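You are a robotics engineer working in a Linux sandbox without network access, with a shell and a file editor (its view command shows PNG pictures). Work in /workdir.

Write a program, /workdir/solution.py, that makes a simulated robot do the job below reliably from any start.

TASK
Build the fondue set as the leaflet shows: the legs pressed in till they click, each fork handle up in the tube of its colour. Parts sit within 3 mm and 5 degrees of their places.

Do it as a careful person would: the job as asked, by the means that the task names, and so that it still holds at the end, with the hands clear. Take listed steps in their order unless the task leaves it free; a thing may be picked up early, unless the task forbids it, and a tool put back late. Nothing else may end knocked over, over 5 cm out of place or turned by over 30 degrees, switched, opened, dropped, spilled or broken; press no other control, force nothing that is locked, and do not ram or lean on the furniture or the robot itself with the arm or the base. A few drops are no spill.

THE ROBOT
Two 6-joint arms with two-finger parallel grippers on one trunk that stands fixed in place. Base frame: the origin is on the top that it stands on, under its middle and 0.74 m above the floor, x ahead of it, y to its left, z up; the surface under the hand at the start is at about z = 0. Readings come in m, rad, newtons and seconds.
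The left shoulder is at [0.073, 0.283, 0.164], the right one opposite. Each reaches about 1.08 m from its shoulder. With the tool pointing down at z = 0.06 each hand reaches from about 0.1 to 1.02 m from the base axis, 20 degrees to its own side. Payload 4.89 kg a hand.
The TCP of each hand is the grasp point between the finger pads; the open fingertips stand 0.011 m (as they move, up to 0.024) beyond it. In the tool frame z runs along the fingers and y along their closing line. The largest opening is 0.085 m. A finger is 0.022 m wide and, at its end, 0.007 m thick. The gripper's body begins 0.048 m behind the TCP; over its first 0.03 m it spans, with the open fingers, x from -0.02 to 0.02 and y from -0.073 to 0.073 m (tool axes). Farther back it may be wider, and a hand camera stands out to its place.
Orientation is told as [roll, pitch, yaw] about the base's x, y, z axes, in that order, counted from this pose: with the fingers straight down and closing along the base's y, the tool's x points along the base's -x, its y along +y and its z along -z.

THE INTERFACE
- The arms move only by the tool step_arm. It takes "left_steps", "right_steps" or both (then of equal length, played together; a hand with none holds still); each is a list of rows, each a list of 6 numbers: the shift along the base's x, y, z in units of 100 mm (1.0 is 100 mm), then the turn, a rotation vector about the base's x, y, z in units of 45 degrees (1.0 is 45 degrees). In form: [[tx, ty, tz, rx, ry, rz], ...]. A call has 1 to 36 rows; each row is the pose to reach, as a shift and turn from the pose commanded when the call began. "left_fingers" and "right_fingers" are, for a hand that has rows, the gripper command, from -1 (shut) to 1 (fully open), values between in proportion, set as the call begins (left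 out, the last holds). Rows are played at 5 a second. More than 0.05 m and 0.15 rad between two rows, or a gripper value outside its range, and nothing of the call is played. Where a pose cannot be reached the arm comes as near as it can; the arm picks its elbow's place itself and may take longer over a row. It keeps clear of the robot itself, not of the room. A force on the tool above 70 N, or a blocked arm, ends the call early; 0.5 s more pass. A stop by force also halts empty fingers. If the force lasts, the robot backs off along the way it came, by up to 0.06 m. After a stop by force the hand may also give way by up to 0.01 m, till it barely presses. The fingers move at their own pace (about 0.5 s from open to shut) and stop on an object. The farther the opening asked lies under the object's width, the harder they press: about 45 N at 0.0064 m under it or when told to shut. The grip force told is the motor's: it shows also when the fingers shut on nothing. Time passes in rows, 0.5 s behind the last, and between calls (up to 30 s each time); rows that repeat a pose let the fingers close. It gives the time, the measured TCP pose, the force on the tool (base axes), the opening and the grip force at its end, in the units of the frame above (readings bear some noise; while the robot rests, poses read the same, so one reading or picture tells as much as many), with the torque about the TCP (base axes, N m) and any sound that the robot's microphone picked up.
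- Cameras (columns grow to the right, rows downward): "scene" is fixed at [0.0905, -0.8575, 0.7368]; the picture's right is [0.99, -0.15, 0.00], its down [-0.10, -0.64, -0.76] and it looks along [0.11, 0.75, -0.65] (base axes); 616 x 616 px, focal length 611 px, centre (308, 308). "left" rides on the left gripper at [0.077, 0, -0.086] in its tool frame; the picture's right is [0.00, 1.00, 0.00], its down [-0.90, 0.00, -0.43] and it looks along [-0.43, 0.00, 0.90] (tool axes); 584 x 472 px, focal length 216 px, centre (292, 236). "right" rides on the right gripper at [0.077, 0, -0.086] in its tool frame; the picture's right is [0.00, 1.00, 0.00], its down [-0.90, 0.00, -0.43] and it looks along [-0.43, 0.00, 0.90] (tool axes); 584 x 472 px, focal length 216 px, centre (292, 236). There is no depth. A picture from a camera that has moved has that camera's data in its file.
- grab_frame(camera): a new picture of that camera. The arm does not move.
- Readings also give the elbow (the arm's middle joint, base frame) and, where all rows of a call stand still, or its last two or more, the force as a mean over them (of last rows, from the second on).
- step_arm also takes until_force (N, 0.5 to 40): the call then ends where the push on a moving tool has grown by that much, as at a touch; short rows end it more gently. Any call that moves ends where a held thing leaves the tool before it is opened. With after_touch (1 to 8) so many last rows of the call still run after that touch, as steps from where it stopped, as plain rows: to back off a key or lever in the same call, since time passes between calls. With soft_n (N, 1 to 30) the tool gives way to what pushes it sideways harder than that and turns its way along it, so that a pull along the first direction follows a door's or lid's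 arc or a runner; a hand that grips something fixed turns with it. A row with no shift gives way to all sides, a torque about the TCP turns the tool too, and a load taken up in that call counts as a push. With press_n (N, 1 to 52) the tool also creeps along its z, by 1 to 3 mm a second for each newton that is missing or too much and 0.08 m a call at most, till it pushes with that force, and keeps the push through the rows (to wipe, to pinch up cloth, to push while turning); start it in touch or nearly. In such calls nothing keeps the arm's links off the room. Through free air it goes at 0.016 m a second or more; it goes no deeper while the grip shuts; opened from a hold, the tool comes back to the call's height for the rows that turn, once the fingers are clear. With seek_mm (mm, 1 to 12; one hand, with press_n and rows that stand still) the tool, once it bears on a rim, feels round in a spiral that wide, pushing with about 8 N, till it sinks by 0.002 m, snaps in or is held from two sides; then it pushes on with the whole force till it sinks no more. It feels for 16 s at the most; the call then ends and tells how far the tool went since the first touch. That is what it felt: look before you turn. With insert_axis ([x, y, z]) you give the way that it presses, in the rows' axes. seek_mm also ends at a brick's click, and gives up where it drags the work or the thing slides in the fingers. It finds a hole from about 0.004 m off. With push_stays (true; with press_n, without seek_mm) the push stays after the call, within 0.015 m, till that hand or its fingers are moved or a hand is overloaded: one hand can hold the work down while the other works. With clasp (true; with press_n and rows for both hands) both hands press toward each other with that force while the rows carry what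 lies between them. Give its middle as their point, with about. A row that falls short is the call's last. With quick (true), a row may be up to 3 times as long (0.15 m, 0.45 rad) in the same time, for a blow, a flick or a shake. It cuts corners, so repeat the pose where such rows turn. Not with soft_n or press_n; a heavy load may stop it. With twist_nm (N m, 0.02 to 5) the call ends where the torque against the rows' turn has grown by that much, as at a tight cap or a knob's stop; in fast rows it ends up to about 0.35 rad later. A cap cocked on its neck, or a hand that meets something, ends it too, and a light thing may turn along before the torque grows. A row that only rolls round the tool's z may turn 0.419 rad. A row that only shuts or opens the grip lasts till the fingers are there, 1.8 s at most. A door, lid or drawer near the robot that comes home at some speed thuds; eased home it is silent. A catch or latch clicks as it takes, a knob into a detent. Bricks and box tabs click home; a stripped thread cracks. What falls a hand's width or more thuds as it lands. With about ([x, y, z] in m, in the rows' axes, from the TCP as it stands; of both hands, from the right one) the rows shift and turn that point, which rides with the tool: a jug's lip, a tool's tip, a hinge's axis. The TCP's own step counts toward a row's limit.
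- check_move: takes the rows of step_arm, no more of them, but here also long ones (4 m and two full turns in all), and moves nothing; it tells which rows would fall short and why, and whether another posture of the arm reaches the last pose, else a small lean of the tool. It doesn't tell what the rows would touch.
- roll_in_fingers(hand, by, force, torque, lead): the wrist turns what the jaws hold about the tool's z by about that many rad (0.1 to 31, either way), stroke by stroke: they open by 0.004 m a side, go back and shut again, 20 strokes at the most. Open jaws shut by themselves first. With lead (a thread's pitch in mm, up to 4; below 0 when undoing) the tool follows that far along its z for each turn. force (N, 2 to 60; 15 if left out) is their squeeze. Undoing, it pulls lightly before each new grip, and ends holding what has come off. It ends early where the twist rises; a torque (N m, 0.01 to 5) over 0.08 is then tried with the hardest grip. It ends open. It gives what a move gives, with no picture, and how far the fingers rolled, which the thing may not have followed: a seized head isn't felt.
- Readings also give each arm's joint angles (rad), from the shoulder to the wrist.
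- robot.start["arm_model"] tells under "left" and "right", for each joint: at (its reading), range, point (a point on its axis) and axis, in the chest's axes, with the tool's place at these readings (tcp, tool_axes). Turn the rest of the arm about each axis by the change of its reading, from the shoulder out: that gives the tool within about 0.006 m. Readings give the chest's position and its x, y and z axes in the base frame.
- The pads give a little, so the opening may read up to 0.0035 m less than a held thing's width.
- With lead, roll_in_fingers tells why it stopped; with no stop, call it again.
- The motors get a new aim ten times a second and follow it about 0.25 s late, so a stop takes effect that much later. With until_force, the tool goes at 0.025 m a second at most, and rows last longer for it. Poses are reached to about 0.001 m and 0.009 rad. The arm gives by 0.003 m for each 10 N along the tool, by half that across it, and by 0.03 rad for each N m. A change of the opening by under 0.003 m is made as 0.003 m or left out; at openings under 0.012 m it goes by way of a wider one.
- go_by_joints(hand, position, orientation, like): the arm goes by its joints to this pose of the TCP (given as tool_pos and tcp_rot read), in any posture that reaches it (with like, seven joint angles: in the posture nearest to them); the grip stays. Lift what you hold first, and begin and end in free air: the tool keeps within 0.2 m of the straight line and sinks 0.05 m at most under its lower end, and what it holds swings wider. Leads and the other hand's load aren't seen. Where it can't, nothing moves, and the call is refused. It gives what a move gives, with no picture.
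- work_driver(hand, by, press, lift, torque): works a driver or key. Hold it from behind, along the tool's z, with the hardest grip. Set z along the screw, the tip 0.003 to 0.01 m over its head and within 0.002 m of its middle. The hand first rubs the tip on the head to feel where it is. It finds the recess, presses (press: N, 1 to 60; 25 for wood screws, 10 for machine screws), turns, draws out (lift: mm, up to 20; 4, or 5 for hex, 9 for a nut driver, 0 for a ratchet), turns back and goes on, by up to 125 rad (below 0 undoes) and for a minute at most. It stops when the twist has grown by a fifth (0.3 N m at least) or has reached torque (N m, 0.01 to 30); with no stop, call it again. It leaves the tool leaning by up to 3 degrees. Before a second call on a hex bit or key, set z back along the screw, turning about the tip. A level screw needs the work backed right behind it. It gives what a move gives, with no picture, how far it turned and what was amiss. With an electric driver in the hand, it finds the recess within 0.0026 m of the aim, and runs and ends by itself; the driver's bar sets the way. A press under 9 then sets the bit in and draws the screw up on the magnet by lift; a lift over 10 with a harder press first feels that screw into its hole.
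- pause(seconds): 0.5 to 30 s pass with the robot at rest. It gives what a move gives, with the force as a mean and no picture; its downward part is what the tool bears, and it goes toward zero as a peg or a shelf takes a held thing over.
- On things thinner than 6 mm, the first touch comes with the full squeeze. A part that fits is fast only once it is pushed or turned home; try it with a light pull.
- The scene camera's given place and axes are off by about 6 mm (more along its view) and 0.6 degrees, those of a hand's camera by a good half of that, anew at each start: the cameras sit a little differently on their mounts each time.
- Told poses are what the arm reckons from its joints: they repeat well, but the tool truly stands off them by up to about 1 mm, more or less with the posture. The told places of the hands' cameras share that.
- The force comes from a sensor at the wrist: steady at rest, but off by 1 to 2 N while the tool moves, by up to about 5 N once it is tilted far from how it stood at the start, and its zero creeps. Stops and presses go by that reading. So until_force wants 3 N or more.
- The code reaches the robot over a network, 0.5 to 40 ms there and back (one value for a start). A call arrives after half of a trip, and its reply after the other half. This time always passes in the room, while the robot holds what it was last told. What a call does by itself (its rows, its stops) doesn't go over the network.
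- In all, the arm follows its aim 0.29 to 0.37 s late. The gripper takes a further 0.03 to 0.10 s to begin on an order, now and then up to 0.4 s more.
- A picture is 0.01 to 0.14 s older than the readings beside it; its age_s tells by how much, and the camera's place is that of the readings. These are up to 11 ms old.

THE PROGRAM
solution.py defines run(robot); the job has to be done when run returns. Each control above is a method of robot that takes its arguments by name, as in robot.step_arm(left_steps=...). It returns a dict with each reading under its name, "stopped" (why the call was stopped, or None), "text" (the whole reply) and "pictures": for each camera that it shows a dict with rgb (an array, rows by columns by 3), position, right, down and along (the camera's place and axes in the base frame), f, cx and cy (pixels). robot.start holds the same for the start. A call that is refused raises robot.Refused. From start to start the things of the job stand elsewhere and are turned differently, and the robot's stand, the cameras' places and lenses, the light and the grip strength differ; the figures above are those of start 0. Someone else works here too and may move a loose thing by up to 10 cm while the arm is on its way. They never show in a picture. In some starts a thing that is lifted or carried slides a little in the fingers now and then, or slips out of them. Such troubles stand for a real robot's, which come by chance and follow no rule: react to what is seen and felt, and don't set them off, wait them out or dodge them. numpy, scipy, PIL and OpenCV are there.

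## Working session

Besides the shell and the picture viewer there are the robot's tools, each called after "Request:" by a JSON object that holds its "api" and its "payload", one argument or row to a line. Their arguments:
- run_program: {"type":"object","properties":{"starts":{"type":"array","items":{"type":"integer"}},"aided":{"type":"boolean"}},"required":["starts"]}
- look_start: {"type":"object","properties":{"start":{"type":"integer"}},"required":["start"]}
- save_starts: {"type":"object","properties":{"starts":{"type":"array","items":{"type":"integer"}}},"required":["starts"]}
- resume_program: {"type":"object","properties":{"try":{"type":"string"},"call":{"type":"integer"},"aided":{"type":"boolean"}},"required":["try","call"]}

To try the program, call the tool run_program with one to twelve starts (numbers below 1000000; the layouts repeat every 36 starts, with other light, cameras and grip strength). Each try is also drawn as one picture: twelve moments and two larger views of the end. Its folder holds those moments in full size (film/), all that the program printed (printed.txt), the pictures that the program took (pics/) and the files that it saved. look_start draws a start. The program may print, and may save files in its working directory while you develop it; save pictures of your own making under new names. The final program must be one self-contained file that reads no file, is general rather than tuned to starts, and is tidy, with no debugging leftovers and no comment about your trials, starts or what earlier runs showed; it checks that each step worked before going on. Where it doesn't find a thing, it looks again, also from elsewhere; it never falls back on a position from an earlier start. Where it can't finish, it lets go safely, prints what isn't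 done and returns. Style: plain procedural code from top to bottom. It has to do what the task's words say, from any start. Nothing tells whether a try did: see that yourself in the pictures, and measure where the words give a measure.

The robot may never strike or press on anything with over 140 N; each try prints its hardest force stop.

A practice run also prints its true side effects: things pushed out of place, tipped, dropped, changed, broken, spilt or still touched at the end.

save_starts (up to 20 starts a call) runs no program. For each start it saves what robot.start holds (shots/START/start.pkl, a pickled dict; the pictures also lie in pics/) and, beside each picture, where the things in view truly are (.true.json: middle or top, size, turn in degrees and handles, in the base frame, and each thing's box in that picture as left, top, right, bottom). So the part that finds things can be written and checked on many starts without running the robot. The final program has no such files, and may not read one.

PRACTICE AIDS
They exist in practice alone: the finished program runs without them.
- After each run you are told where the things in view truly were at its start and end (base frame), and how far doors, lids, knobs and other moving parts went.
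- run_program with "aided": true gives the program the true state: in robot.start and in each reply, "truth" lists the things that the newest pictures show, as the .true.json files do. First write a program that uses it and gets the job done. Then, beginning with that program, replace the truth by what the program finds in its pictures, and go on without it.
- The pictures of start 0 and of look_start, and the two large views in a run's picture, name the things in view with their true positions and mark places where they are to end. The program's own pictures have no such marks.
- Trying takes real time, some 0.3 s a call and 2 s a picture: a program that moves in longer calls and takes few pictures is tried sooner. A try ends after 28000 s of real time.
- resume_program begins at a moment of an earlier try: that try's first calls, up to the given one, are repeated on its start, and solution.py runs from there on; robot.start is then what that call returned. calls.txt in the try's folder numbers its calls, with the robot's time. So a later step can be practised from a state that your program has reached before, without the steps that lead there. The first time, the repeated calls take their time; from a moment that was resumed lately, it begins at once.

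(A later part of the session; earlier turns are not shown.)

```bash
cd /workdir; cat dev/src/30* dev/src/40*
```

```text
# ---------------------------------------------------------------- clearance and routes

CRUISING_HEIGHT = 0.24


def table_blocks(without=()):
    blocks = [block for name, pose in state["where"].items() if name not in without for block in blocks_of(name, pose)]
    return np.array(blocks + [[0, 0, 0, 2, 2, 0, 0]])


def posture_now(hand):
    return postures_of(hand, state["aim"][hand])[0]


def body_of(hand, posture):
    return np.concatenate(arm_balls(skeleton(hand, posture), FULL_GAP), 1)[0]


def clearance(hand, postures, gap, load=None, touching=(), other=None):
    """The room left round the arm in each posture: for the arm as a whole, and for the hand among the things.

    load is (name, its pose in the tool frame). touching names the things that hand and load may touch.
    other is the other arm's posture; without it only that arm's base counts.
    """
    arm = skeleton(hand, np.nan_to_num(postures))
    near, middle, far = arm_balls(arm, gap)
    carried = (load[0],) if load else ()
    among_things = block_gaps(far, table_blocks(carried + tuple(touching)))
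    if load:
        load_balls = balls_at(arm["poses"] @ load[1], balls_of(kind_of(load[0])))
        far = np.concatenate([far, load_balls], 1)
        if not touching:
            among_things = np.minimum(among_things, block_gaps(load_balls, table_blocks(carried)))
    others = body_of(OTHER[hand], posture_now(OTHER[hand]) if other is None else other)
    whole = np.concatenate([near, middle, far], 1)
    room = np.min([block_gaps(np.concatenate([shoulder_balls(arm), near[:, 10:], middle], 1), table_blocks(carried)) - 0.002,
                   ball_gaps(far, near) - 0.008, ball_gaps(far[:, 13:], middle) - 0.008,
                   ball_gaps(whole, TRUNK) - 0.008, ball_gaps(whole, others[:5] if other is None else others) - 0.02], 0)
    return np.where(arm["allowed"] & np.isfinite(postures).all(-1).reshape(-1), room, -1.0), among_things


def between(corners):
    """Postures along straight pieces through these postures, finely spaced."""
    pieces = []
    for a, b in zip(corners, corners[1:]):
        change = abs(b - a)
        way = np.linalg.norm([change[0] * (max(a[1], b[1]) + 0.15), change[1], change[2]]) + 0.25 * change[3:5].sum()
        pieces.append(np.linspace(a, b, int(max(way / 0.021, change[[0, 3, 4, 5]].sum() / 0.13)) + 2)[1:])
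    return np.concatenate([[corners[0]]] + pieces)


def find_route(hand, start, goal, gap, load=None, other=None):
    """Postures from start to goal, as low as the things on the table allow; None if there is no way."""
    (low, high), top = free_swing(hand), max(start[2], goal[2])
    if load is None and abs(goal - start)[:2].max() > 0.06:
        top = max(top, CRUISING_HEIGHT)
    if not low <= goal[0] <= high:
        return None
    for height in top + np.array([0.0, 0.04, 0.09, 0.15, 0.22, 0.3]):
        for limits in ((0.0, 1.0), (0.3, 0.72), (0.3, 0.4)):
            aloft = np.array([start, goal])
            aloft[:, 1], aloft[:, 2] = np.clip(aloft[:, 1], *limits), height
            route = between([start, *aloft, goal])
            room, among_things = clearance(hand, route, gap, load, other=other)
            if room[1:].min() >= min(0, max(room[0], -0.03)) - 1e-4 and among_things.min() >= min(0.02, *among_things[[0, -1]]) - 0.001:
                return route
    return None


def free_swing(hand):
    """The range that the first joint can turn through before the shoulder meets something."""
    now = posture_now(hand)[0]
    if not state["where"]:
        return now - 0.02, now + 0.02
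    swings = np.arange(-2.84, 2.85, 0.02)
    postures = np.array([[swing, 0.4, 0.4, 0, np.pi / 2, 0] for swing in swings])
    shoulder = shoulder_balls(skeleton(hand, postures))
    blocked = swings[(block_gaps(shoulder, table_blocks(state["held"])) < 0.002) & (abs(swings - now) > 0.02)]
    return max([-2.85, *blocked[blocked < now]]), min([2.85, *blocked[blocked > now]])


def waiting_postures(hand):
    """Raised postures in which an arm can wait, the handiest first."""
    now, (low, high) = posture_now(hand), free_swing(hand)
    swings = np.unique(np.clip(np.radians(np.arange(-150, 151, 15)), low + 0.06, high - 0.06))
    postures = np.array([[swing, reach, height, 0, np.pi / 2, np.clip(now[5], -1.5, 1.5)]
                         for swing in swings for reach, height in ((0.36, 0.36), (0.22, 0.5), (0.2, 0.64))])
    return postures[np.argsort(abs(postures[:, 0] + 0.5) + 0.3 * abs(postures[:, 0] - now[0]) + 3 * postures[:, 2])]


def plan_trip(hand, stops):
    """Plans a visit to each stop in turn; a stop is (poses, finger gap, load), reached at its first pose.

    Gives the route on which the other arm makes room (None if it needn't) and the route to the first stop.
    """
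    other, start = OTHER[hand], posture_now(hand)
    routes, swept = [], []
    for poses, gap, load in stops:
        work = postures_of(hand, poses)
        route = find_route(hand, routes[-1][-1] if routes else start, work[0], gap, load) if np.isfinite(work).all() else None
        if route is None:
            return None
        routes.append(route)
        arm = skeleton(hand, np.concatenate([route[2::2], work]))
        balls = arm_balls(arm, gap) + ([balls_at(arm["poses"] @ load[1], balls_of(kind_of(load[0])))] if load else [])
        swept.append(np.concatenate(balls, 1).reshape(-1, 4))
    swept, route = np.concatenate(swept), routes[0]

    def room_beside(posture):
        return ball_gaps(body_of(other, posture)[5:], swept)

    if room_beside(posture_now(other)) > 0.06:
        return None, route
    waiting = waiting_postures(other)
    waiting = waiting[clearance(other, waiting, FULL_GAP)[0] > 0]
    rooms = np.minimum([room_beside(posture) for posture in waiting], 0.08)
    for k in np.argsort(-rooms, kind="stable")[:6]:
        if rooms[k] > max(0.02, room_beside(posture_now(other)) + 0.005):
            aside = find_route(other, posture_now(other), waiting[k], FULL_GAP, other=start)
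            if aside is not None:
                return aside, route
    return (None, route) if room_beside(posture_now(other)) > 0.02 else None


# ---------------------------------------------------------------- moving

def tool_pose(hand):
    reading = state["reading"]
    pose = shift(*reading[hand + "_tool_pos"])
    pose[:3, :3] = Rotation.from_euler("xyz", reading[hand + "_tcp_rot"]).as_matrix()
    return pose @ DOWNWARD


def gap_of(hand):
    return state["reading"][hand + "_finger_gap"]


def rows_for(hand, poses):
    start = state["aim"][hand]
    return [[float(v) for v in (*(pose[:3, 3] - start[:3, 3]) * 10, *turn_between(start, pose) / (np.pi / 4))]
            for pose in poses]


def blend(a, b, share):
    pose = shift(*(a[:3, 3] + share * (b[:3, 3] - a[:3, 3])))
    pose[:3, :3] = Rotation.from_rotvec(share * turn_between(a, b)).as_matrix() @ a[:3, :3]
    return pose


def play(hand, poses, gap=None, **options):
    """One step_arm call through these poses; tells whether the hand got to the last one."""
    options[hand + "_steps"] = rows_for(hand, poses)
    if gap is not None:
        options[hand + "_fingers"] = float(np.clip(2 * gap / FULL_GAP - 1, -1, 1))
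    try:
        reply = state["reading"] = state["robot"].step_arm(**options)
    except state["robot"].Refused:
        return False
    state["clicks"] += sum("snap" in line or "click" in line for line in reply["text"].splitlines() if line.startswith("heard"))
    measured = tool_pose(hand)
    arrived = (not reply["stopped"] and np.linalg.norm(measured[:3, 3] - poses[-1][:3, 3]) < 0.004
               and np.linalg.norm(turn_between(measured, poses[-1])) < 0.05)
    state["aim"][hand] = blend(poses[-1], measured, 0.4) if arrived and "press_n" not in options else measured
    return arrived


def straight(hand, goal, step=0.03, rest=0, **options):
    """Moves the tool along a straight line, by at most step in each row."""
    start = state["aim"][hand]
    count = max(np.linalg.norm(goal[:3, 3] - start[:3, 3]) / step, np.linalg.norm(turn_between(start, goal)) / 0.1, 1)
    count = min(int(np.ceil(count)), 36 - rest)
    return play(hand, [blend(start, goal, k / count) for k in range(1, count + 1)] + [goal] * rest, **options)


def follow(hand, route, gap=None):
    """Moves the arm along a route of postures and lets it come to rest."""
    poses = list(skeleton(hand, route)["poses"])
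    rows, last = [], state["aim"][hand]
    for pose, following in zip(poses, poses[1:]):
        if np.linalg.norm(following[:3, 3] - last[:3, 3]) > 0.044 or np.linalg.norm(turn_between(last, following)) > 0.135:
            rows.append(pose)
            last = pose
    rows += [poses[-1]] * 2
    calls = -(-len(rows) // 21)
    return all(play(hand, [rows[k] for k in chunk], gap) for chunk in np.array_split(np.arange(len(rows)), calls))


def take_trip(hand, trip, gap=None):
    if trip is None or (trip[0] is not None and not follow(OTHER[hand], trip[0])):
        return False
    return follow(hand, trip[1], gap)


def travel(hand, poses, gap=None, load=None):
    """Takes the hand to the first of these poses, after the other arm has made room for all of them."""
    return take_trip(hand, plan_trip(hand, [(poses, gap_of(hand) if load else FULL_GAP, load)]), gap)


def set_fingers(hand, gap):
    play(hand, [state["aim"][hand]] * 4, gap)
```

```bash
cd /workdir; cat dev/src/50* dev/src/52*
```

```text
# ---------------------------------------------------------------- what the parts look like

# An outline is an array with a row for each piece of edge: its point, its direction, two normals that must
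# face the camera for it to show, the radius of the rod whose side it is, and the paint on its left.
HUES = {"red": (0, 35), "orange": (14, 40), "yellow": (46, 40), "green": (125, 65), "teal": (188, 40), "blue": (226, 42)}
PAINTS = ("any", "dark", *HUES)
NOWHERE = np.zeros(3)


def edge_rows(points, directions, paint, first=NOWHERE, second=NOWHERE, radius=0.0):
    columns = np.broadcast_arrays(points, directions, first, second)
    return np.concatenate([*columns, np.tile([radius, PAINTS.index(paint)], (len(points), 1))], 1)


def circle(radius, height, paint, count, spot=(0, 0), hole=False, facing=0, seen_from=1):
    """A level circle. With facing, only the part whose wall faces the camera (1) or away from it (-1)."""
    angles = np.arange(count) * 2 * np.pi / count
    outward = np.stack([np.cos(angles), np.sin(angles), 0 * angles], -1)
    wall = -outward if hole else outward
    return edge_rows([*spot, height] + radius * outward, seen_from * np.cross(UP, wall), paint, seen_from * UP, facing * wall)


def sides(radius, bottom, top, paint, count, spot=(0, 0)):
    points = np.linspace([*spot, bottom], [*spot, top], count + 2)[1:-1]
    return np.concatenate([edge_rows(points, sign * UP, paint, radius=radius) for sign in (1, -1)])


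def ends(radius, bottom, top, paint, count, spot=(0, 0), hole=False):
    """The two ends of a drum, as far as they stand against the background."""
    return np.concatenate([circle(radius, top, paint, count, spot, hole, -1), circle(radius, bottom, paint, count, spot, hole, 1),
                           circle(radius, top, paint, count, spot, hole, 1, -1), circle(radius, bottom, paint, count, spot, hole, -1, -1)])


def line(start, end, paint, count, facing=0):
    direction = unit(np.subtract(end, start))
    return edge_rows(np.linspace(start, end, count + 2)[1:-1], direction, paint, UP, facing * np.cross(direction, UP))


def half_turned(rows):
    return np.concatenate([rows, rows * ([-1, -1, 1] * 4 + [1, 1])])


def tube(colour, spot):
    return [ends(TUBE_RADIUS, BOARD_TOP, TUBE_TOP, colour, 16, spot), sides(TUBE_RADIUS, BOARD_TOP, TUBE_TOP, colour, 8, spot)]


def make_outlines():
    length, width = BOARD_HALF
    collar = [circle(COLLAR_RADIUS, COLLAR_TOP, "yellow", 36), circle(0.0298, COLLAR_TOP, "yellow", 36, hole=True, facing=-1),
              circle(0.0293, BOARD_TOP, "yellow", 36, hole=True, facing=1)]
    board = collar + [half_turned(np.concatenate([
        line((length, 0.01 - width, BOARD_TOP), (length, width - 0.01, BOARD_TOP), "any", 14, -1),
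        line((length - 0.01, width, BOARD_TOP), (0.01 - length, width, BOARD_TOP), "any", 18, -1)]))]
    for spot in SOCKETS:
        board += [circle(SOCKET_RADIUS, SOCKET_TOP, "yellow", 20, spot, facing=-1), circle(0.0086, SOCKET_TOP, "dark", 14, spot),
                  circle(0.0109, BOARD_TOP, "yellow", 14, spot, facing=1)]
    for colour, spot in TUBES.items():
        board += tube(colour, spot)
    ring = [ends(0.076, 0.0006, 0.010, "dark", 60), ends(RING_INNER, 0.0006, 0.010, "dark", 48, hole=True)]
    rim = [circle(0.0669, 0.070, "orange", 60, facing=-1), circle(0.0631, 0.070, "orange", 72, hole=True)]
    handle = [(0.068, -0.0174, 0.0605), (0.0875, -0.0174, 0.0605), (0.0875, 0.0174, 0.0605), (0.068, 0.0174, 0.0605)]
    leg = [sides(0.0069, 0.026, 0.088, "dark", 10), circle(0.0069, 0.088, "dark", 24, facing=-1)]
    outlines = {
        "collar": collar, "board": board, "round ring": ring, "round pot": rim,
        "cup": [circle(0.0282, 0.0237, "any", 48), circle(0.0253, 0.0237, "any", 48), circle(0.025, 0.0036, "any", 36, hole=True, facing=1)],
        "tin": [ends(0.0231, 0.0004, 0.0313, "teal", 36), circle(0.019, 0.0322, "teal", 48, hole=True)],
        "crown": [ends(0.0275, 0.0, 0.017, "yellow", 48), ends(0.0078, 0.0143, 0.017, "yellow", 16, hole=True)],
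        "ring": ring + [circle(0.004, 0.010, "dark", 12, spot) for spot in SOCKETS],
        "pot": rim + [half_turned(np.concatenate([line(a, b, "orange", 6) for a, b in zip(handle, handle[1:])]))],
        "leg": leg + [sides(0.0069, 0.0, 0.026, "dark", 5), circle(0.0066, 0.0, "dark", 16, facing=1)],
        "racked leg": leg + [circle(0.0075, RACK_TOP - RACK_FLOOR, "dark", 16, facing=1)],
        "held leg": [sides(0.0069, 0.03, 0.07, "dark", 6), circle(0.0069, 0.088, "dark", 48, facing=-1)],
        "leg hole": [circle(0.0075, RACK_TOP - RACK_FLOOR, "dark", 16)], "fork hole": [circle(0.0034, RACK_TOP - RACK_FLOOR, "dark", 16)]}
    for colour in TUBES:
        outlines[colour + " tube"] = tube(colour, (0, 0))
        outlines[colour + " handle"] = [sides(0.0056, 0.125, 0.185, colour, 9), circle(0.006, 0.1838, colour, 20, facing=-1)]
        handle_ends = [circle(0.006, 0.1838, "any", 40, facing=-1), circle(0.0055, 0.115, "any", 20, facing=1)]
        fork = outlines[colour + " handle"] + handle_ends + [sides(0.0061, 0.115, 0.185, "any", 5), sides(0.0017, 0.056, 0.112, "any", 4)]
        outlines[colour + " fork"] = fork
        outlines["held " + colour + " fork"] = handle_ends + [sides(0.0059, 0.118, 0.15, colour, 6), sides(0.0017, 0.03, 0.112, "any", 5)]
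        outlines["racked " + colour + " fork"] = fork + [circle(0.0034, RACK_TOP - RACK_FLOOR, "dark", 24, facing=1)]
    return {name: np.concatenate(pieces).astype(np.float32) for name, pieces in outlines.items()}


OUTLINES = make_outlines()


# ---------------------------------------------------------------- pictures

def balanced(rgb):
    """The picture's colours, with the grey table as the white point."""
    rgb = rgb.astype(np.float32)
    pixels = rgb[:260:4, ::4].reshape(-1, 3)
    grey = pixels[(np.ptp(pixels, axis=1) < 0.3 * pixels.max(1)) & (pixels.max(1) > 60)]
    grey = grey if len(grey) > 50 else np.full((1, 3), 170.0)
    return rgb / np.median(grey[grey.sum(1) >= np.median(grey.sum(1))], 0).astype(np.float32)


def paint_maps(rgb):
    """How much of each paint every pixel shows."""
    tone = rgb.mean(2) / (rgb.mean(2) + 0.6)
    red, green, blue = np.moveaxis(rgb / (rgb.max(2, keepdims=True) + 0.35), 2, 0)
    a, b = red - (green + blue) / 2, (green - blue) * 0.866
    maps = [1.5 * tone, -1.5 * tone]
    for hue, spread in np.radians(list(HUES.values())):
        along, across = a * np.cos(hue) + b * np.sin(hue), b * np.cos(hue) - a * np.sin(hue)
        maps.append(np.maximum(along - abs(across) / np.tan(spread) - 0.04, 0))
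    return np.array(maps, np.float32)


def masked(view, shapes):
    """The view without the pixels that these convex shapes, each given by its corners, cover."""
    free, to_camera = view["free"].astype(np.uint8), inverse(camera_of(view))
    for corners in shapes:
        points = apply(to_camera, corners)
        if points[:, 2].min() > 0.005:
            pixels = points[:, :2] / points[:, 2:] * view["focal"] + view["centre"]
            cv2.fillConvexPoly(free, cv2.convexHull(np.round(pixels).astype(np.int32)), 0)
    return dict(view, free=free > 0)


def robot_shapes(hand, tool, gap, postures):
    """The fingers, arms and trunk, as far as they may stand in this hand's picture."""
    tip, half = fingertip_reach(gap), gap / 2
    pad = [(0.012, half - 0.0003, tip + 0.001), (0.012, half + 0.008, tip + 0.001),
           (0.012, half - 0.0003, tip - 0.04), (0.012, half + 0.016, tip - 0.04)]
    links = [(0.015, half + 0.004, tip - 0.032), (0.015, half + 0.02, tip - 0.032), (0.02, 0.01, -0.06), (0.018, 0.05 + 0.3 * half, -0.06)]
    fingers = [apply(tool, [(k * x, sign * y, z) for x, y, z in corners for k in (-1, 1)]) for sign in (-1, 1) for corners in (pad, links)]
    own = np.concatenate(arm_balls(skeleton(hand, postures[hand]), gap)[:2], 1)[0]
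    around = unit(np.random.default_rng(0).normal(size=(60, 3)))
    return fingers + [ball[:3] + ball[3] * around for ball in np.concatenate([own, body_of(OTHER[hand], postures[OTHER[hand]]), TRUNK])]


def part_shape(name, pose):
    radius, height = SIZE[kind_of(name)]
    levels = [(0.003, 0.0), (radius, 0.115)] if name in FORKS else [(radius, 0.0)]
    return apply(pose, np.concatenate([circle(r + 0.0008, z, "any", 24)[:, :3] for r, z in levels + [(radius, height)]]))


def make_view(hand, picture, tool, gap, postures):
    pose, rgb = shift(*picture["position"]), balanced(picture["rgb"])
    pose[:3, :3] = Rotation.from_matrix(np.transpose([picture["right"], picture["down"], picture["along"]])).as_matrix()
    view = {"hand": hand, "told": pose, "focal": float(picture["f"]), "centre": np.float32([picture["cx"], picture["cy"]]) - 0.5,
            "maps": paint_maps(rgb), "colours": np.moveaxis(rgb, 2, 0).copy(), "free": np.zeros(rgb.shape[:2], bool), "spots": {}}
    smooth = [cv2.GaussianBlur(layer, (0, 0), 0.8) for layer in view["maps"]]
    slopes = np.array([[cv2.Sobel(layer, -1, k, 1 - k) / 8 for layer in smooth] for k in (1, 0)]).reshape(2, -1)
    view["slopes"] = slopes / np.sqrt((slopes ** 2).sum(0) + 0.025 ** 2)
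    view["free"][3:385, 3:-3] = True
    return masked(view, robot_shapes(hand, tool, gap, postures))


def look(hand):
    reply = state["robot"].grab_frame(camera=hand)
    return make_view(hand, reply["pictures"][hand], tool_pose(hand), gap_of(hand), {side: posture_now(side) for side in HANDS})


def camera_of(view):
    return view["told"] @ state["mount"][view["hand"]]


def project(view, outline, pose, offsets=np.zeros((1, 3)), shear=1.0):
    """Where the outline lies in the picture when the part is at the pose, shifted by each offset (each piece by its shear).

    Gives the pieces' points and outward normals in the camera's frame and their pixels, each as an array of
    coordinates by offsets by pieces, then the pixels' numbers, and which pieces show.
    """
    to_camera = inverse(camera_of(view))
    placed = (to_camera @ pose).astype(np.float32)
    points, directions, first, second = ((placed[:3, :3] @ outline[:, k:k + 3].T)[:, None] for k in (0, 3, 6, 9))
    points = points + placed[:3, 3, None, None] + (to_camera[:3, :3] @ offsets.T).astype(np.float32)[:, :, None] * shear
    normals = np.array([points[k - 2] * directions[k - 1] - points[k - 1] * directions[k - 2] for k in range(3)])
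    normals /= np.sqrt((normals ** 2).sum(0) + 1e-12)
    points += outline[:, 12] * normals
    pixels = points[:2] * (view["focal"] / np.maximum(points[2], 0.001)) + view["centre"][:, None, None]
    height, width = view["free"].shape
    numbers = np.clip(pixels[1] + 0.5, 0, height - 1).astype(np.int32) * width + np.clip(pixels[0] + 0.5, 0, width - 1).astype(np.int32)
    shown = view["free"].take(numbers) & ((first * points).sum(0) <= 0) & ((second * points).sum(0) <= 0)
    return points, normals, pixels, numbers, shown


def agreement(view, outline, pose, offsets=np.zeros((1, 3)), shear=1.0):
    """For each offset, how well the picture's edges run along the outline (1 at best), and how much of it shows."""
    paints = outline[:, 13].astype(np.int32)
    _, normals, _, numbers, shown = project(view, outline, pose, offsets, shear)
    slopes = view["slopes"].take(numbers + paints * view["free"].size, axis=1)
    along = -(slopes * normals[:2]).sum(0) / np.sqrt((normals[:2] ** 2).sum(0) + 1e-12)
    values = np.where(paints == 0, 2 * along ** 2 - (slopes ** 2).sum(0), along * abs(along))
    full = np.where(outline[:, 8] < 0, 0, np.where(outline[:, 9:12].any(1), 0.5, 1)).sum()
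    return (values * shown).sum(1) / np.maximum(shown.sum(1), 0.5 * full), np.minimum(shown.sum(1) / full, 1)


def edge_errors(view, outline, pose, reach):
    """Finds the edge near each piece of the outline: its point, normal (per pixel), distance in pixels, strength and row."""
    points, normals, pixels, _, shown = project(view, outline, pose)
    points, normals, pixels, paints = points[:, shown].T, normals[:, shown].T, pixels[:, shown].T, outline[shown[0], 13]
    outward, steps = unit(normals[:, :2]), np.arange(-reach - 1.5, reach + 1.6, 0.25)
    colours = painted = 0.0
    for aside in (-0.7, 0.0, 0.7):
        x, y = np.moveaxis((pixels + aside * outward[:, ::-1] * [-1, 1])[:, None] + outward[:, None] * steps[:, None], -1, 0)
        painted = painted + map_coordinates(view["maps"], [paints[:, None] + 0 * steps, y, x], order=1, mode="nearest") / 3
        colours = colours + np.array([map_coordinates(layer, [y, x], order=1, mode="nearest") for layer in view["colours"]]) / 3
    steep = 4 * np.sqrt((gaussian_filter1d(colours, 2.0, axis=2, order=1) ** 2).mean(0))
    drops = np.where(paints[:, None] == 0, steep, -4 * gaussian_filter1d(painted, 3.0, axis=1, order=1))
    peaks = (steep[:, 1:-1] >= steep[:, :-2]) & (steep[:, 1:-1] > steep[:, 2:]) & (abs(steps[1:-1]) <= reach)
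    merit = peaks * (drops * steep * np.exp(-2 * (steps / reach) ** 2))[:, 1:-1]
    k, index = merit.argmax(1) + 1, np.arange(len(points))
    before, best, after = steep[index, k - 1], steep[index, k], steep[index, k + 1]
    errors = steps[k] + 0.125 * (before - after) / np.minimum(before - 2 * best + after, -1e-9)
    strengths = np.minimum(best / 0.12, 1) * np.minimum(drops[index, k] / 0.05, 1)
    good = (merit.max(1) > 0) & (strengths > 0.08)
    per_pixel = view["focal"] / points[:, 2] / np.linalg.norm(normals[:, :2], axis=1)
    return points[good], (normals * per_pixel[:, None])[good], errors[good], strengths[good], np.flatnonzero(shown[0])[good]


def as_seen(view, outline, pose):
    """The pieces of the outline that show clearly in the picture, moved onto the edges found there."""
    _, normals, errors, strengths, rows = edge_errors(view, outline, pose, 2)
    seen = outline[rows]
    seen[:, :3] += (normals * (errors / dot(normals, normals))[:, None]) @ (inverse(camera_of(view)) @ pose)[:3, :3]
    return seen[strengths > 0.3]


def fit(views, outline, pose, slack, pivot=None, reaches=(4, 3, 2, 1.5, 1.5), mount_slack=0.0):
    """Moves the pose till the outline lies on the pictures' edges.

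    slack is the likely size of the shifts and turns along the pivot's axes. With mount_slack the camera's
    seat on the hand is corrected too.
    """
    pivot, hand = pose if pivot is None else pivot, views[0]["hand"]
    slack, change = np.concatenate([slack, mount_slack * np.array([1, 1, 1, 3, 3, 3])]), np.zeros(12)
    start, mount = inverse(pivot) @ pose, state["mount"][hand]
    for reach in reaches:
        rows, errors, strengths = [], [], []
        for view in views:
            points, normals, error, strength, _ = edge_errors(view, outline, pose, reach)
            frame = inverse(pivot) @ camera_of(view)
            local = normals @ frame[:3, :3].T
            rows.append(np.hstack([local, np.cross(apply(frame, points) - change[:3], local), -normals, -np.cross(points, normals)]))
            errors.append(error)
            strengths.append(strength)
        rows, strengths = np.concatenate(rows), np.concatenate(strengths)
        rows, wanted, step = rows * slack, np.concatenate(errors) + rows @ change, change / np.maximum(slack, 1e-12)
        for width in (reach / 2, reach / 3, reach / 4):
            weights = strengths / (1 + ((wanted - rows @ step) / width) ** 2) / 0.6 ** 2
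            step = np.linalg.solve(rows.T * weights @ rows + np.eye(12), rows.T * weights @ wanted)
        change = step * slack
        pose, state["mount"][hand] = pivot @ small_pose(change[:6]) @ start, mount @ small_pose(change[6:])
    return pose


def search(view, outline, pose, low, high, step):
    """The level shifts of the pose, between two corners, that suit the picture best, as poses."""
    offsets = grid(low, high, step)
    outline = outline[outline[:, 8] >= 0] if lean_of(pose) < 0.7 else outline
    mixed = outline[np.random.default_rng(0).permutation(len(outline))]
    for count, keep in ((12, len(offsets) // 6 + 1000), (36, 1000), (len(mixed), 300)):
        scores = [agreement(view, mixed[:count], pose, chunk)[0] for chunk in np.array_split(offsets, len(offsets) // 2000 + 1)]
        offsets = offsets[np.argsort(-np.concatenate(scores))[:keep]]
    found = []
    while len(offsets) and len(found) < 5:
        found.append(shift(*offsets[0]) @ pose)
        offsets = offsets[np.linalg.norm(offsets - offsets[0], axis=1) > 0.02]
    return found
```

```bash
cd /workdir; cat dev/src/54* dev/src/60* dev/src/70*
```

```text
# ---------------------------------------------------------------- finding the things

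TABLE = ((-0.06, -0.78), (0.62, 0.78))
NEARBY = grid((-0.01, -0.01), (0.01, 0.01), 0.0025)
LEANS = np.radians(np.arange(-3, 3.1, 0.75))
PERIOD = {"board": 2 * np.pi, "ring": 2 * np.pi / 3, "pot": np.pi}
GOOD_RATING, LEAST_RATING, LEAST_SCORE, LEAST_BOARD_SCORE = 0.33, 0.24, 0.27, 0.17


def plain_outline(name):
    """The outline that a part has however it is turned."""
    kind = kind_of(name)
    return {"ring": "round ring", "pot": "round pot", "leg": "racked leg", "fork": name.replace("fork", "handle")}.get(kind, kind)


def full_outline(name, racked=False):
    return ("racked " if racked else "") + (name if name in FORKS else kind_of(name))


def variants_of(kind):
    """The turns and leans, about a standing thing's plain outline, that it may have."""
    if kind == "fork":
        return [shift(z=0.16) @ turn("x", a) @ turn("y", b) @ shift(z=-0.16) for a in LEANS for b in LEANS]
    return [turn("z", yaw) for yaw in np.arange(-0.5, 0.5, 0.04 / PERIOD[kind]) * PERIOD[kind]] if kind in PERIOD else [np.eye(4)]


def rating(views, outline, pose, offsets=NEARBY, unseen=0.0):
    """How well the outline shows near the pose, over all the views; near views count more. With no view it is unseen."""
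    scores, shares = np.array([(score.max(), share.mean()) for score, share in
                               (agreement(view, OUTLINES[outline], pose, offsets) for view in views)]).T
    distances = np.array([np.linalg.norm(view["told"][:3, 3] - pose[:3, 3]) for view in views])
    weights = (shares * 0.5 / np.maximum(distances, 0.3)) ** 2
    return (scores @ weights + 0.3 * unseen) / (weights.sum() + 0.3)


def sightings(views, outline, height):
    """The places on the table where the outline may be, as (rating, pose, view), the likeliest first."""
    found = []
    for view in views:
        if (outline, height) not in view["spots"]:
            view["spots"][outline, height] = search(view, OUTLINES[outline], shift(z=height), *TABLE, 0.004)
        found += [(rating(views, outline, pose), pose, view) for pose in view["spots"][outline, height]]
    distinct = []
    for sighting in sorted(found, key=lambda sighting: -sighting[0]):
        if all(apart(sighting[1], other[1]) > 0.015 for other in distinct):
            distinct.append(sighting)
    return distinct


def refine(name, views, outline, pose, reaches=(4, 3, 2, 1.5, 1.5)):
    """Fits a standing thing to the pictures."""
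    kind = kind_of(name)
    lean = {"leg": 0.008, "fork": 0.02}.get(kind, 0.0)
    return fit(views, OUTLINES[outline], pose, [0.004, 0.004, 0, lean, lean, 0.04 * (kind in PERIOD)], reaches=reaches)


def find_board(views):
    """The board's rating and pose, starting from its collar and from each of its tubes."""
    known = state["where"].get("board")
    options = [] if known is None else [(rating([without_parts(view) for view in views], "board", known, unseen=GOOD_RATING), known)]
    if options and options[0][0] >= GOOD_RATING:
        return options[0]
    for outline, spot in [("collar", (0, 0))] + [(colour + " tube", spot) for colour, spot in TUBES.items()]:
        for _, pose, view in sightings(views, outline, 0.0)[:2]:
            poses = [pose @ variant @ shift(-spot[0], -spot[1]) for variant in variants_of("board")]
            pose = max(poses, key=lambda pose: agreement(view, OUTLINES["board"], pose, NEARBY[::10] / 3)[0].max())
            clear = [without_parts(view, pose) for view in views]
            pose = refine("board", clear, "board", pose)
            options.append((rating(clear, "board", pose), pose))
    return max(options, key=lambda option: option[0])


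def find_part(name, views, taken):
    """The rating and pose of a loose part that stands clear of the blocks that are taken."""
    kind, known, racked = kind_of(name), state["where"].get(name), name in RODS

    def is_free(pose):
        return block_gaps(np.array([[*pose[:2, 3], 0, 0]]), taken) > 0.7 * SIZE[kind][0]

    options = [(0.0, None)]
    if known is not None and is_free(known):
        options = [(rating(views, full_outline(name, in_rack(name)), known, unseen=GOOD_RATING), known)]
    if options[0][0] >= GOOD_RATING:
        return options[0]
    for score, pose, _ in sightings(views, plain_outline(name), RACK_FLOOR * racked):
        if len(options) < 4 and is_free(pose):
            pose = refine(name, views, plain_outline(name), pose, (3, 2, 2)) if not racked else pose
            if kind in PERIOD:
                pose = max((pose @ variant for variant in variants_of(kind)), key=lambda pose: rating(views, kind, pose, NEARBY))
            options.append((np.sqrt(max(score, 0) * max(rating(views, full_outline(name, racked), pose), 0)), pose))
    return max(options, key=lambda option: option[0])


def set_board(pose):
    state["where"]["board"] = pose
    state["where"].update({name: pose @ on_board for name, on_board in state["aboard"].items()})


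def forget(name):
    state["where"].pop(name, None)
    state["aboard"].pop(name, None)


def find_things(views):
    """Notes where the board and the loose parts are, and forgets those that are no longer where they were."""
    where = state["where"]
    score, pose = find_board(views)
    if score >= LEAST_RATING:
        set_board(pose)
    if "board" not in where:
        return
    taken = blocks_of("board", where["board"])
    for name in PARTS:
        if name not in state["aboard"]:
            score, pose = find_part(name, views, np.array(taken))
            if score < LEAST_RATING:
                forget(name)
                continue
            if name in RODS and pose is not where.get(name):
                where[name + "'s rack"] = pose
            where[name] = pose
            taken += blocks_of(name, pose)
    far = max(x + abs(np.cos(yaw)) * length + abs(np.sin(yaw)) * width + rounding for x, _, yaw, length, width, rounding, _ in taken)
    where["leaflet"] = shift(max(far, where.get("leaflet", shift())[0, 3]))


def without_parts(view, board=None, load=None):
    """The view without the parts on the board and the carried one, for a clear look at the board."""
    board = state["where"]["board"] if board is None else board
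    parts = [(name, board @ on_board) for name, on_board in state["aboard"].items()] + ([load] if load else [])
    return masked(view, [part_shape(name, pose) for name, pose in parts])


def score_of(view, outline, pose):
    return agreement(view, OUTLINES[outline], pose)[0][0]


def upright(pose, pivot=0.0):
    """The pose of a leaning part once it is set upright about the point of its axis at this height."""
    return flat_pose(*apply(pose, [0, 0, pivot])[:2], yaw_of(pose), pose[2, 3])


def in_rack(name):
    rack = state["where"].get(name + "'s rack")
    return rack is not None and name in state["where"] and np.linalg.norm(rack[:3, 3] - state["where"][name][:3, 3]) < 0.02


def locate(name, view, guess, span=0.014, any_turn=False):
    """The pose of a standing part that is near the guess, from a close view; None if it isn't there."""
    if name in RODS and name in state["aboard"]:
        return locate_top(name, view, guess)
    kind, outline = kind_of(name), full_outline(name, in_rack(name))
    pose = search(view, OUTLINES[plain_outline(name)], upright(guess), (-span, -span), (span, span), 0.001)[0]
    if kind in PERIOD:
        pose = refine(name, [view], plain_outline(name), pose)
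    if any_turn or name in FORKS:
        pose = max((pose @ variant for variant in variants_of(kind)), key=lambda pose: agreement(view, OUTLINES[outline], pose, NEARBY[::10] / 10)[0].max())
    pose = refine(name, [view], outline, pose)
    if name in RODS and lean_of(pose) < 0.015:
        # So slight a lean can't last: the rod stands flat on its foot.
        pose = fit([view], OUTLINES[outline], upright(pose, SIZE[kind][1] / 2), [0.002, 0.002, 0, 0, 0, 0], reaches=(4, 2, 1.5))
    return pose if score_of(view, outline, pose) > LEAST_SCORE else None


def locate_top(name, view, guess):
    """The pose of a leg or fork whose foot is held where the guess has it; None if its top isn't seen."""
    outline, guess, height = full_outline(name, name in LEGS), upright(guess), SIZE[kind_of(name)][1]
    foot, tops = shift(*guess[:3, 3]), grid((-0.08, -0.08), (0.08, 0.08), 0.0025)
    tops = tops[np.linalg.norm(tops, axis=1) < 0.08]
    x, y, _ = tops[agreement(view, OUTLINES[outline], guess, height * tops, OUTLINES[outline][:, 2] / height)[0].argmax()]
    pose = foot @ small_pose([0, 0, 0, -y, x, 0]) @ inverse(foot) @ guess
    pose = fit([view], OUTLINES[outline], pose, [0.0001, 0.0001, 0, 0.01, 0.01, 0], foot, (2, 2, 1.5, 1.5))
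    return pose if score_of(view, outline, pose) > LEAST_SCORE else None


def locate_board(view, load=None):
    """Corrects the board's pose from a close view; tells whether it was where it had been."""
    view, outline = without_parts(view, load=load), OUTLINES["board"]
    pose = search(view, outline, state["where"]["board"], (-0.006, -0.006), (0.006, 0.006), 0.001)[0]
    share = agreement(view, outline, pose)[1][0]
    pose = fit([view], outline, pose, [0.002, 0.002, 0, 0, 0, 0.006 if share > 0.4 else 0.001])
    if score_of(view, "board", pose) < LEAST_BOARD_SCORE * min(1, 2 * share):
        return False
    set_board(pose)
    return True


def held_pose(name, view, tool, in_tool):
    """Where the part is in the fingers now; it may have slid or swung between the pads."""
    outline, before, by_rim = state["held outline"], tool @ in_tool, name in ("ring", "pot")
    pivot = flat_pose(*tool[:2, 3], np.arctan2(-tool[0, 1], tool[1, 1]), tool[2, 3])
    slides = np.stack(np.meshgrid(np.arange(-8, 9), [0], np.arange(-20, 5)), -1).reshape(-1, 3) @ pivot[:3, :3].T * 0.00075
    options = []
    for swing in np.radians(np.arange(-5, 6)):
        pose = pivot @ turn("y", swing) @ inverse(pivot) @ before
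        scores = agreement(view, outline, pose, slides)[0] - 12 * np.linalg.norm(slides, axis=1) - 2 * abs(swing)
        options.append((scores.max(), shift(*slides[scores.argmax()]) @ pose))
    slack = [0.002, 0.0003, 0.002, 0.03 if by_rim else 0.002, 0.012, 0.015 * by_rim]
    pose = fit([view], outline, max(options, key=lambda option: option[0])[1], slack, pivot, (2, 2, 1.5) if name in RODS else (4, 3, 2, 1.5))
    gain = agreement(view, outline, pose)[0][0] - agreement(view, outline, before)[0][0]
    return inverse(tool) @ pose if gain > (0.2 if name in RODS else 0.06) else in_tool


# ---------------------------------------------------------------- choosing a grasp

# For each kind: the width between the pads, the opening on the way in, the height of the fingertips over the
# part's underside, the level distance of the grasp from its axis, and the lifts at pick-up and over its place.
GRIP = {"cup": (0.056, 0.070, 0.0115, 0.0, 0.08, 0.075), "tin": (0.047, 0.064, 0.023, 0.0, 0.08, 0.07),
        "crown": (0.056, 0.070, 0.003, 0.0, 0.08, 0.06), "leg": (0.014, 0.034, 0.058, 0.0, 0.07, 0.06),
        "ring": (0.021, 0.040, 0.0015, 0.066, 0.10, 0.04), "pot": (0.005, 0.030, 0.040, 0.0648, 0.09, 0.04),
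        "fork": (0.013, 0.042, 0.150, 0.0, 0.07, 0.075)}
TOUCHING = {"tin": ("cup",), "crown": ("tin", "cup"), "pot": ("ring",)}
TILTS = np.radians([0, 12, -12, 24, -24, 36, -36])
CAMERA_PLACE = np.array([0.077, 0.0, -0.086, 1.0])


def tool_on(kind, yaw, tilt):
    """The tool's pose in the frame of an upright part that it grips, heading this way and tilted about its closing line."""
    width, _, tips, offset = GRIP[kind][:4]
    height = tips + fingertip_reach(width) * np.cos(tilt)
    if kind not in ("leg", "fork", "pot"):
        height += 0.011 * abs(np.sin(tilt))
    return turn("z", yaw) @ shift(0, offset, height) @ turn("y", tilt) @ DOWNWARD


def grasps_on(kind):
    """All the grasps worth trying on an upright part, each with a cost."""
    grasps = []
    for tilt in TILTS:
        if abs(tilt) > 0.45 and kind in ("crown", "ring") or abs(tilt) > 0.3 and kind == "ring":
            continue
        for yaw in np.radians(np.arange(0, 360, 15)):
            if kind == "pot" and abs(np.cos(yaw)) < 0.45:
                continue
            grasp = tool_on(kind, yaw, tilt)
            if kind in ("ring", "pot"):
                grasps.append((shift(*(-2 * grasp[:2, 3])) @ grasp, 6 * abs(tilt)))
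            grasps.append((grasp, 6 * abs(tilt)))
    return grasps


def same_looking(kind):
    """The turns about its axis that leave a part as it was."""
    count = {"ring": 3, "pot": 2}.get(kind, 24)
    return [turn("z", 2 * np.pi * k / count) for k in range(count)]


def pose_costs(hand, poses, lift, gap, load, touching):
    """How awkward it is to come down to each of these tool poses; infinite where it can't be done."""
    low, high = free_swing(hand)
    cost = np.zeros(len(poses))
    for height in (0.0, lift):
        postures = postures_of(hand, raised(poses, height))
        room, among_things = clearance(hand, postures, gap, load, touching)
        cost += 40 * np.maximum(0.025 - room, 0) + 60 * np.maximum(0.012 - among_things, 0)
        cost += 0.1 * np.nan_to_num(postures[:, 5]) ** 2 / 2 + 4 * np.maximum(np.nan_to_num(postures[:, 1]) - 0.65, 0)
        cost[(room < 0) | (among_things < 0) | ~((postures[:, 0] > low) & (postures[:, 0] < high))] = np.inf
    return cost


def best_release(hand, name, in_tool, target):
    """The tool poses that put a held part at the target, as (cost, pose), the best first."""
    kind = kind_of(name)
    poses = np.array([target @ alike @ inverse(in_tool) for alike in same_looking(kind)])
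    costs = pose_costs(hand, poses, GRIP[kind][5], GRIP[kind][1], (name, in_tool), TOUCHING.get(kind, ()) + (name,))
    return [(costs[k], poses[k]) for k in np.argsort(costs) if np.isfinite(costs[k])]


def view_costs(name, hand, tools):
    """Extra costs of tool poses at a part: for a hidden foot, a lean that the pads don't take out, and a heading tried before."""
    pose = state["where"][name]
    sight = ball_row(tools[:, :3] @ CAMERA_PLACE, raised(pose, 0.035)[None, :3, 3], 14, 0.005)[:, :-3]
    costs = 2.0 * (block_gaps(sight, table_blocks((name,))) < 0) + 40 * abs(tools[:, :2, 0] @ pose[:2, 2])
    for tried_hand, tried in state["tried"][name]:
        costs += 1.5 * np.maximum(tools[:, :3, 0] @ tried[:3, 0], 0) ** 2 * (1 + (hand == tried_hand))
    return costs


def choose_grasp(name, target):
    """The hand, the grasp (in the part's frame) and the trip with which the part can be taken to the target."""
    kind, where = kind_of(name), upright(state["where"][name])
    width, opening, _, _, lift, over = GRIP[kind]
    grasps, touching = grasps_on(kind), TOUCHING.get(kind, ()) + (name,)
    picks, shortlist = np.array([where @ grasp for grasp, _ in grasps]), []
    for hand in HANDS:
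        costs = pose_costs(hand, picks, lift, opening, None, touching) + view_costs(name, hand, picks) + [extra for _, extra in grasps]
        options, releases = [], {}
        for k in np.argsort(costs)[:np.isfinite(costs).sum()]:
            if len(options) > 8 and costs[k] > min(option[0] for option in options):
                break
            grasp = grasps[k][0]
            key = k if kind in ("ring", "pot") else round(grasp[2, 0], 3)
            if key not in releases:
                releases[key] = best_release(hand, name, inverse(grasp), target)
            options += [(costs[k] + cost, hand, grasp, pose) for cost, pose in releases[key][:1]]
        shortlist += sorted(options, key=lambda option: option[0])[:12:2]
    for _, hand, grasp, release in sorted(shortlist, key=lambda option: option[0]):
        pick = where @ grasp
        trip = plan_trip(hand, [([raised(pick, lift), pick], FULL_GAP, None),
                                ([raised(release, over), release], width, (name, inverse(grasp)))])
        if trip is not None:
            return hand, grasp, trip
    return None


# ---------------------------------------------------------------- looking round

def vantage(hand, swing, reach, height, sixth):
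    low, high = free_swing(hand)
    swing = np.clip(swing, min(low + 0.03, posture_now(hand)[0]), max(high - 0.03, posture_now(hand)[0]))
    return skeleton(hand, [swing, reach, height, 0, np.pi / 2, sixth])["poses"]


def look_round(hand, swing, reach, heights):
    """Up to three views from one spot, with the wrist turned between them."""
    views = []
    for sixth, height in zip(np.sign(posture_now(hand)[5] + 1e-9) * np.array([2.0, 0.0, -2.0]), heights):
        if travel(hand, vantage(hand, swing, reach, height, sixth), FULL_GAP):
            views.append(look(hand))
    return views


def draw_back():
    """Raises both hands, with the arms drawn in."""
    for hand in HANDS:
        now = posture_now(hand)
        travel(hand, vantage(hand, np.clip(now[0], -0.8, 0.7), 0.3, 0.36, now[5]), FULL_GAP)


def survey(wanted):
    """Looks for the board and the loose parts, from more spots till the wanted ones are found."""
    views = []
    draw_back()
    for swing, reach, height in ((None, 0.3, 0.36), (0.0, 0.45, 0.33), (0.6, 0.28, 0.28), (-0.5, 0.28, 0.28)):
        for hand in HANDS:
            views += look_round(hand, posture_now(hand)[0] if swing is None else swing, reach, [height] * 3)
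        if views:
            find_things(views)
        if all(name in state["where"] for name in wanted):
            break


def calibrate(hand):
    """Learns how the camera sits on the hand, from views of the board; tells whether that worked."""
    board = state["where"]["board"]
    swing, reach = postures_of(hand, board @ DOWNWARD)[0, :2]
    for rise in (0.0, 0.08):
        views = look_round(hand, swing, np.clip(reach, 0.24, 0.7), np.array([0.13, 0.2, 0.13]) + rise)
        if len(views) >= 2:
            pose = fit(views, OUTLINES["board"], board, [0.005, 0.005, 0, 0, 0, 0.03], reaches=(10, 8, 6, 4, 3, 2, 1.5, 1.5), mount_slack=0.003)
            if rating(views, "board", pose, np.zeros((1, 3))) > 0.4:
                set_board(pose)
                return True
            state["mount"][hand] = np.eye(4)
    return False
```

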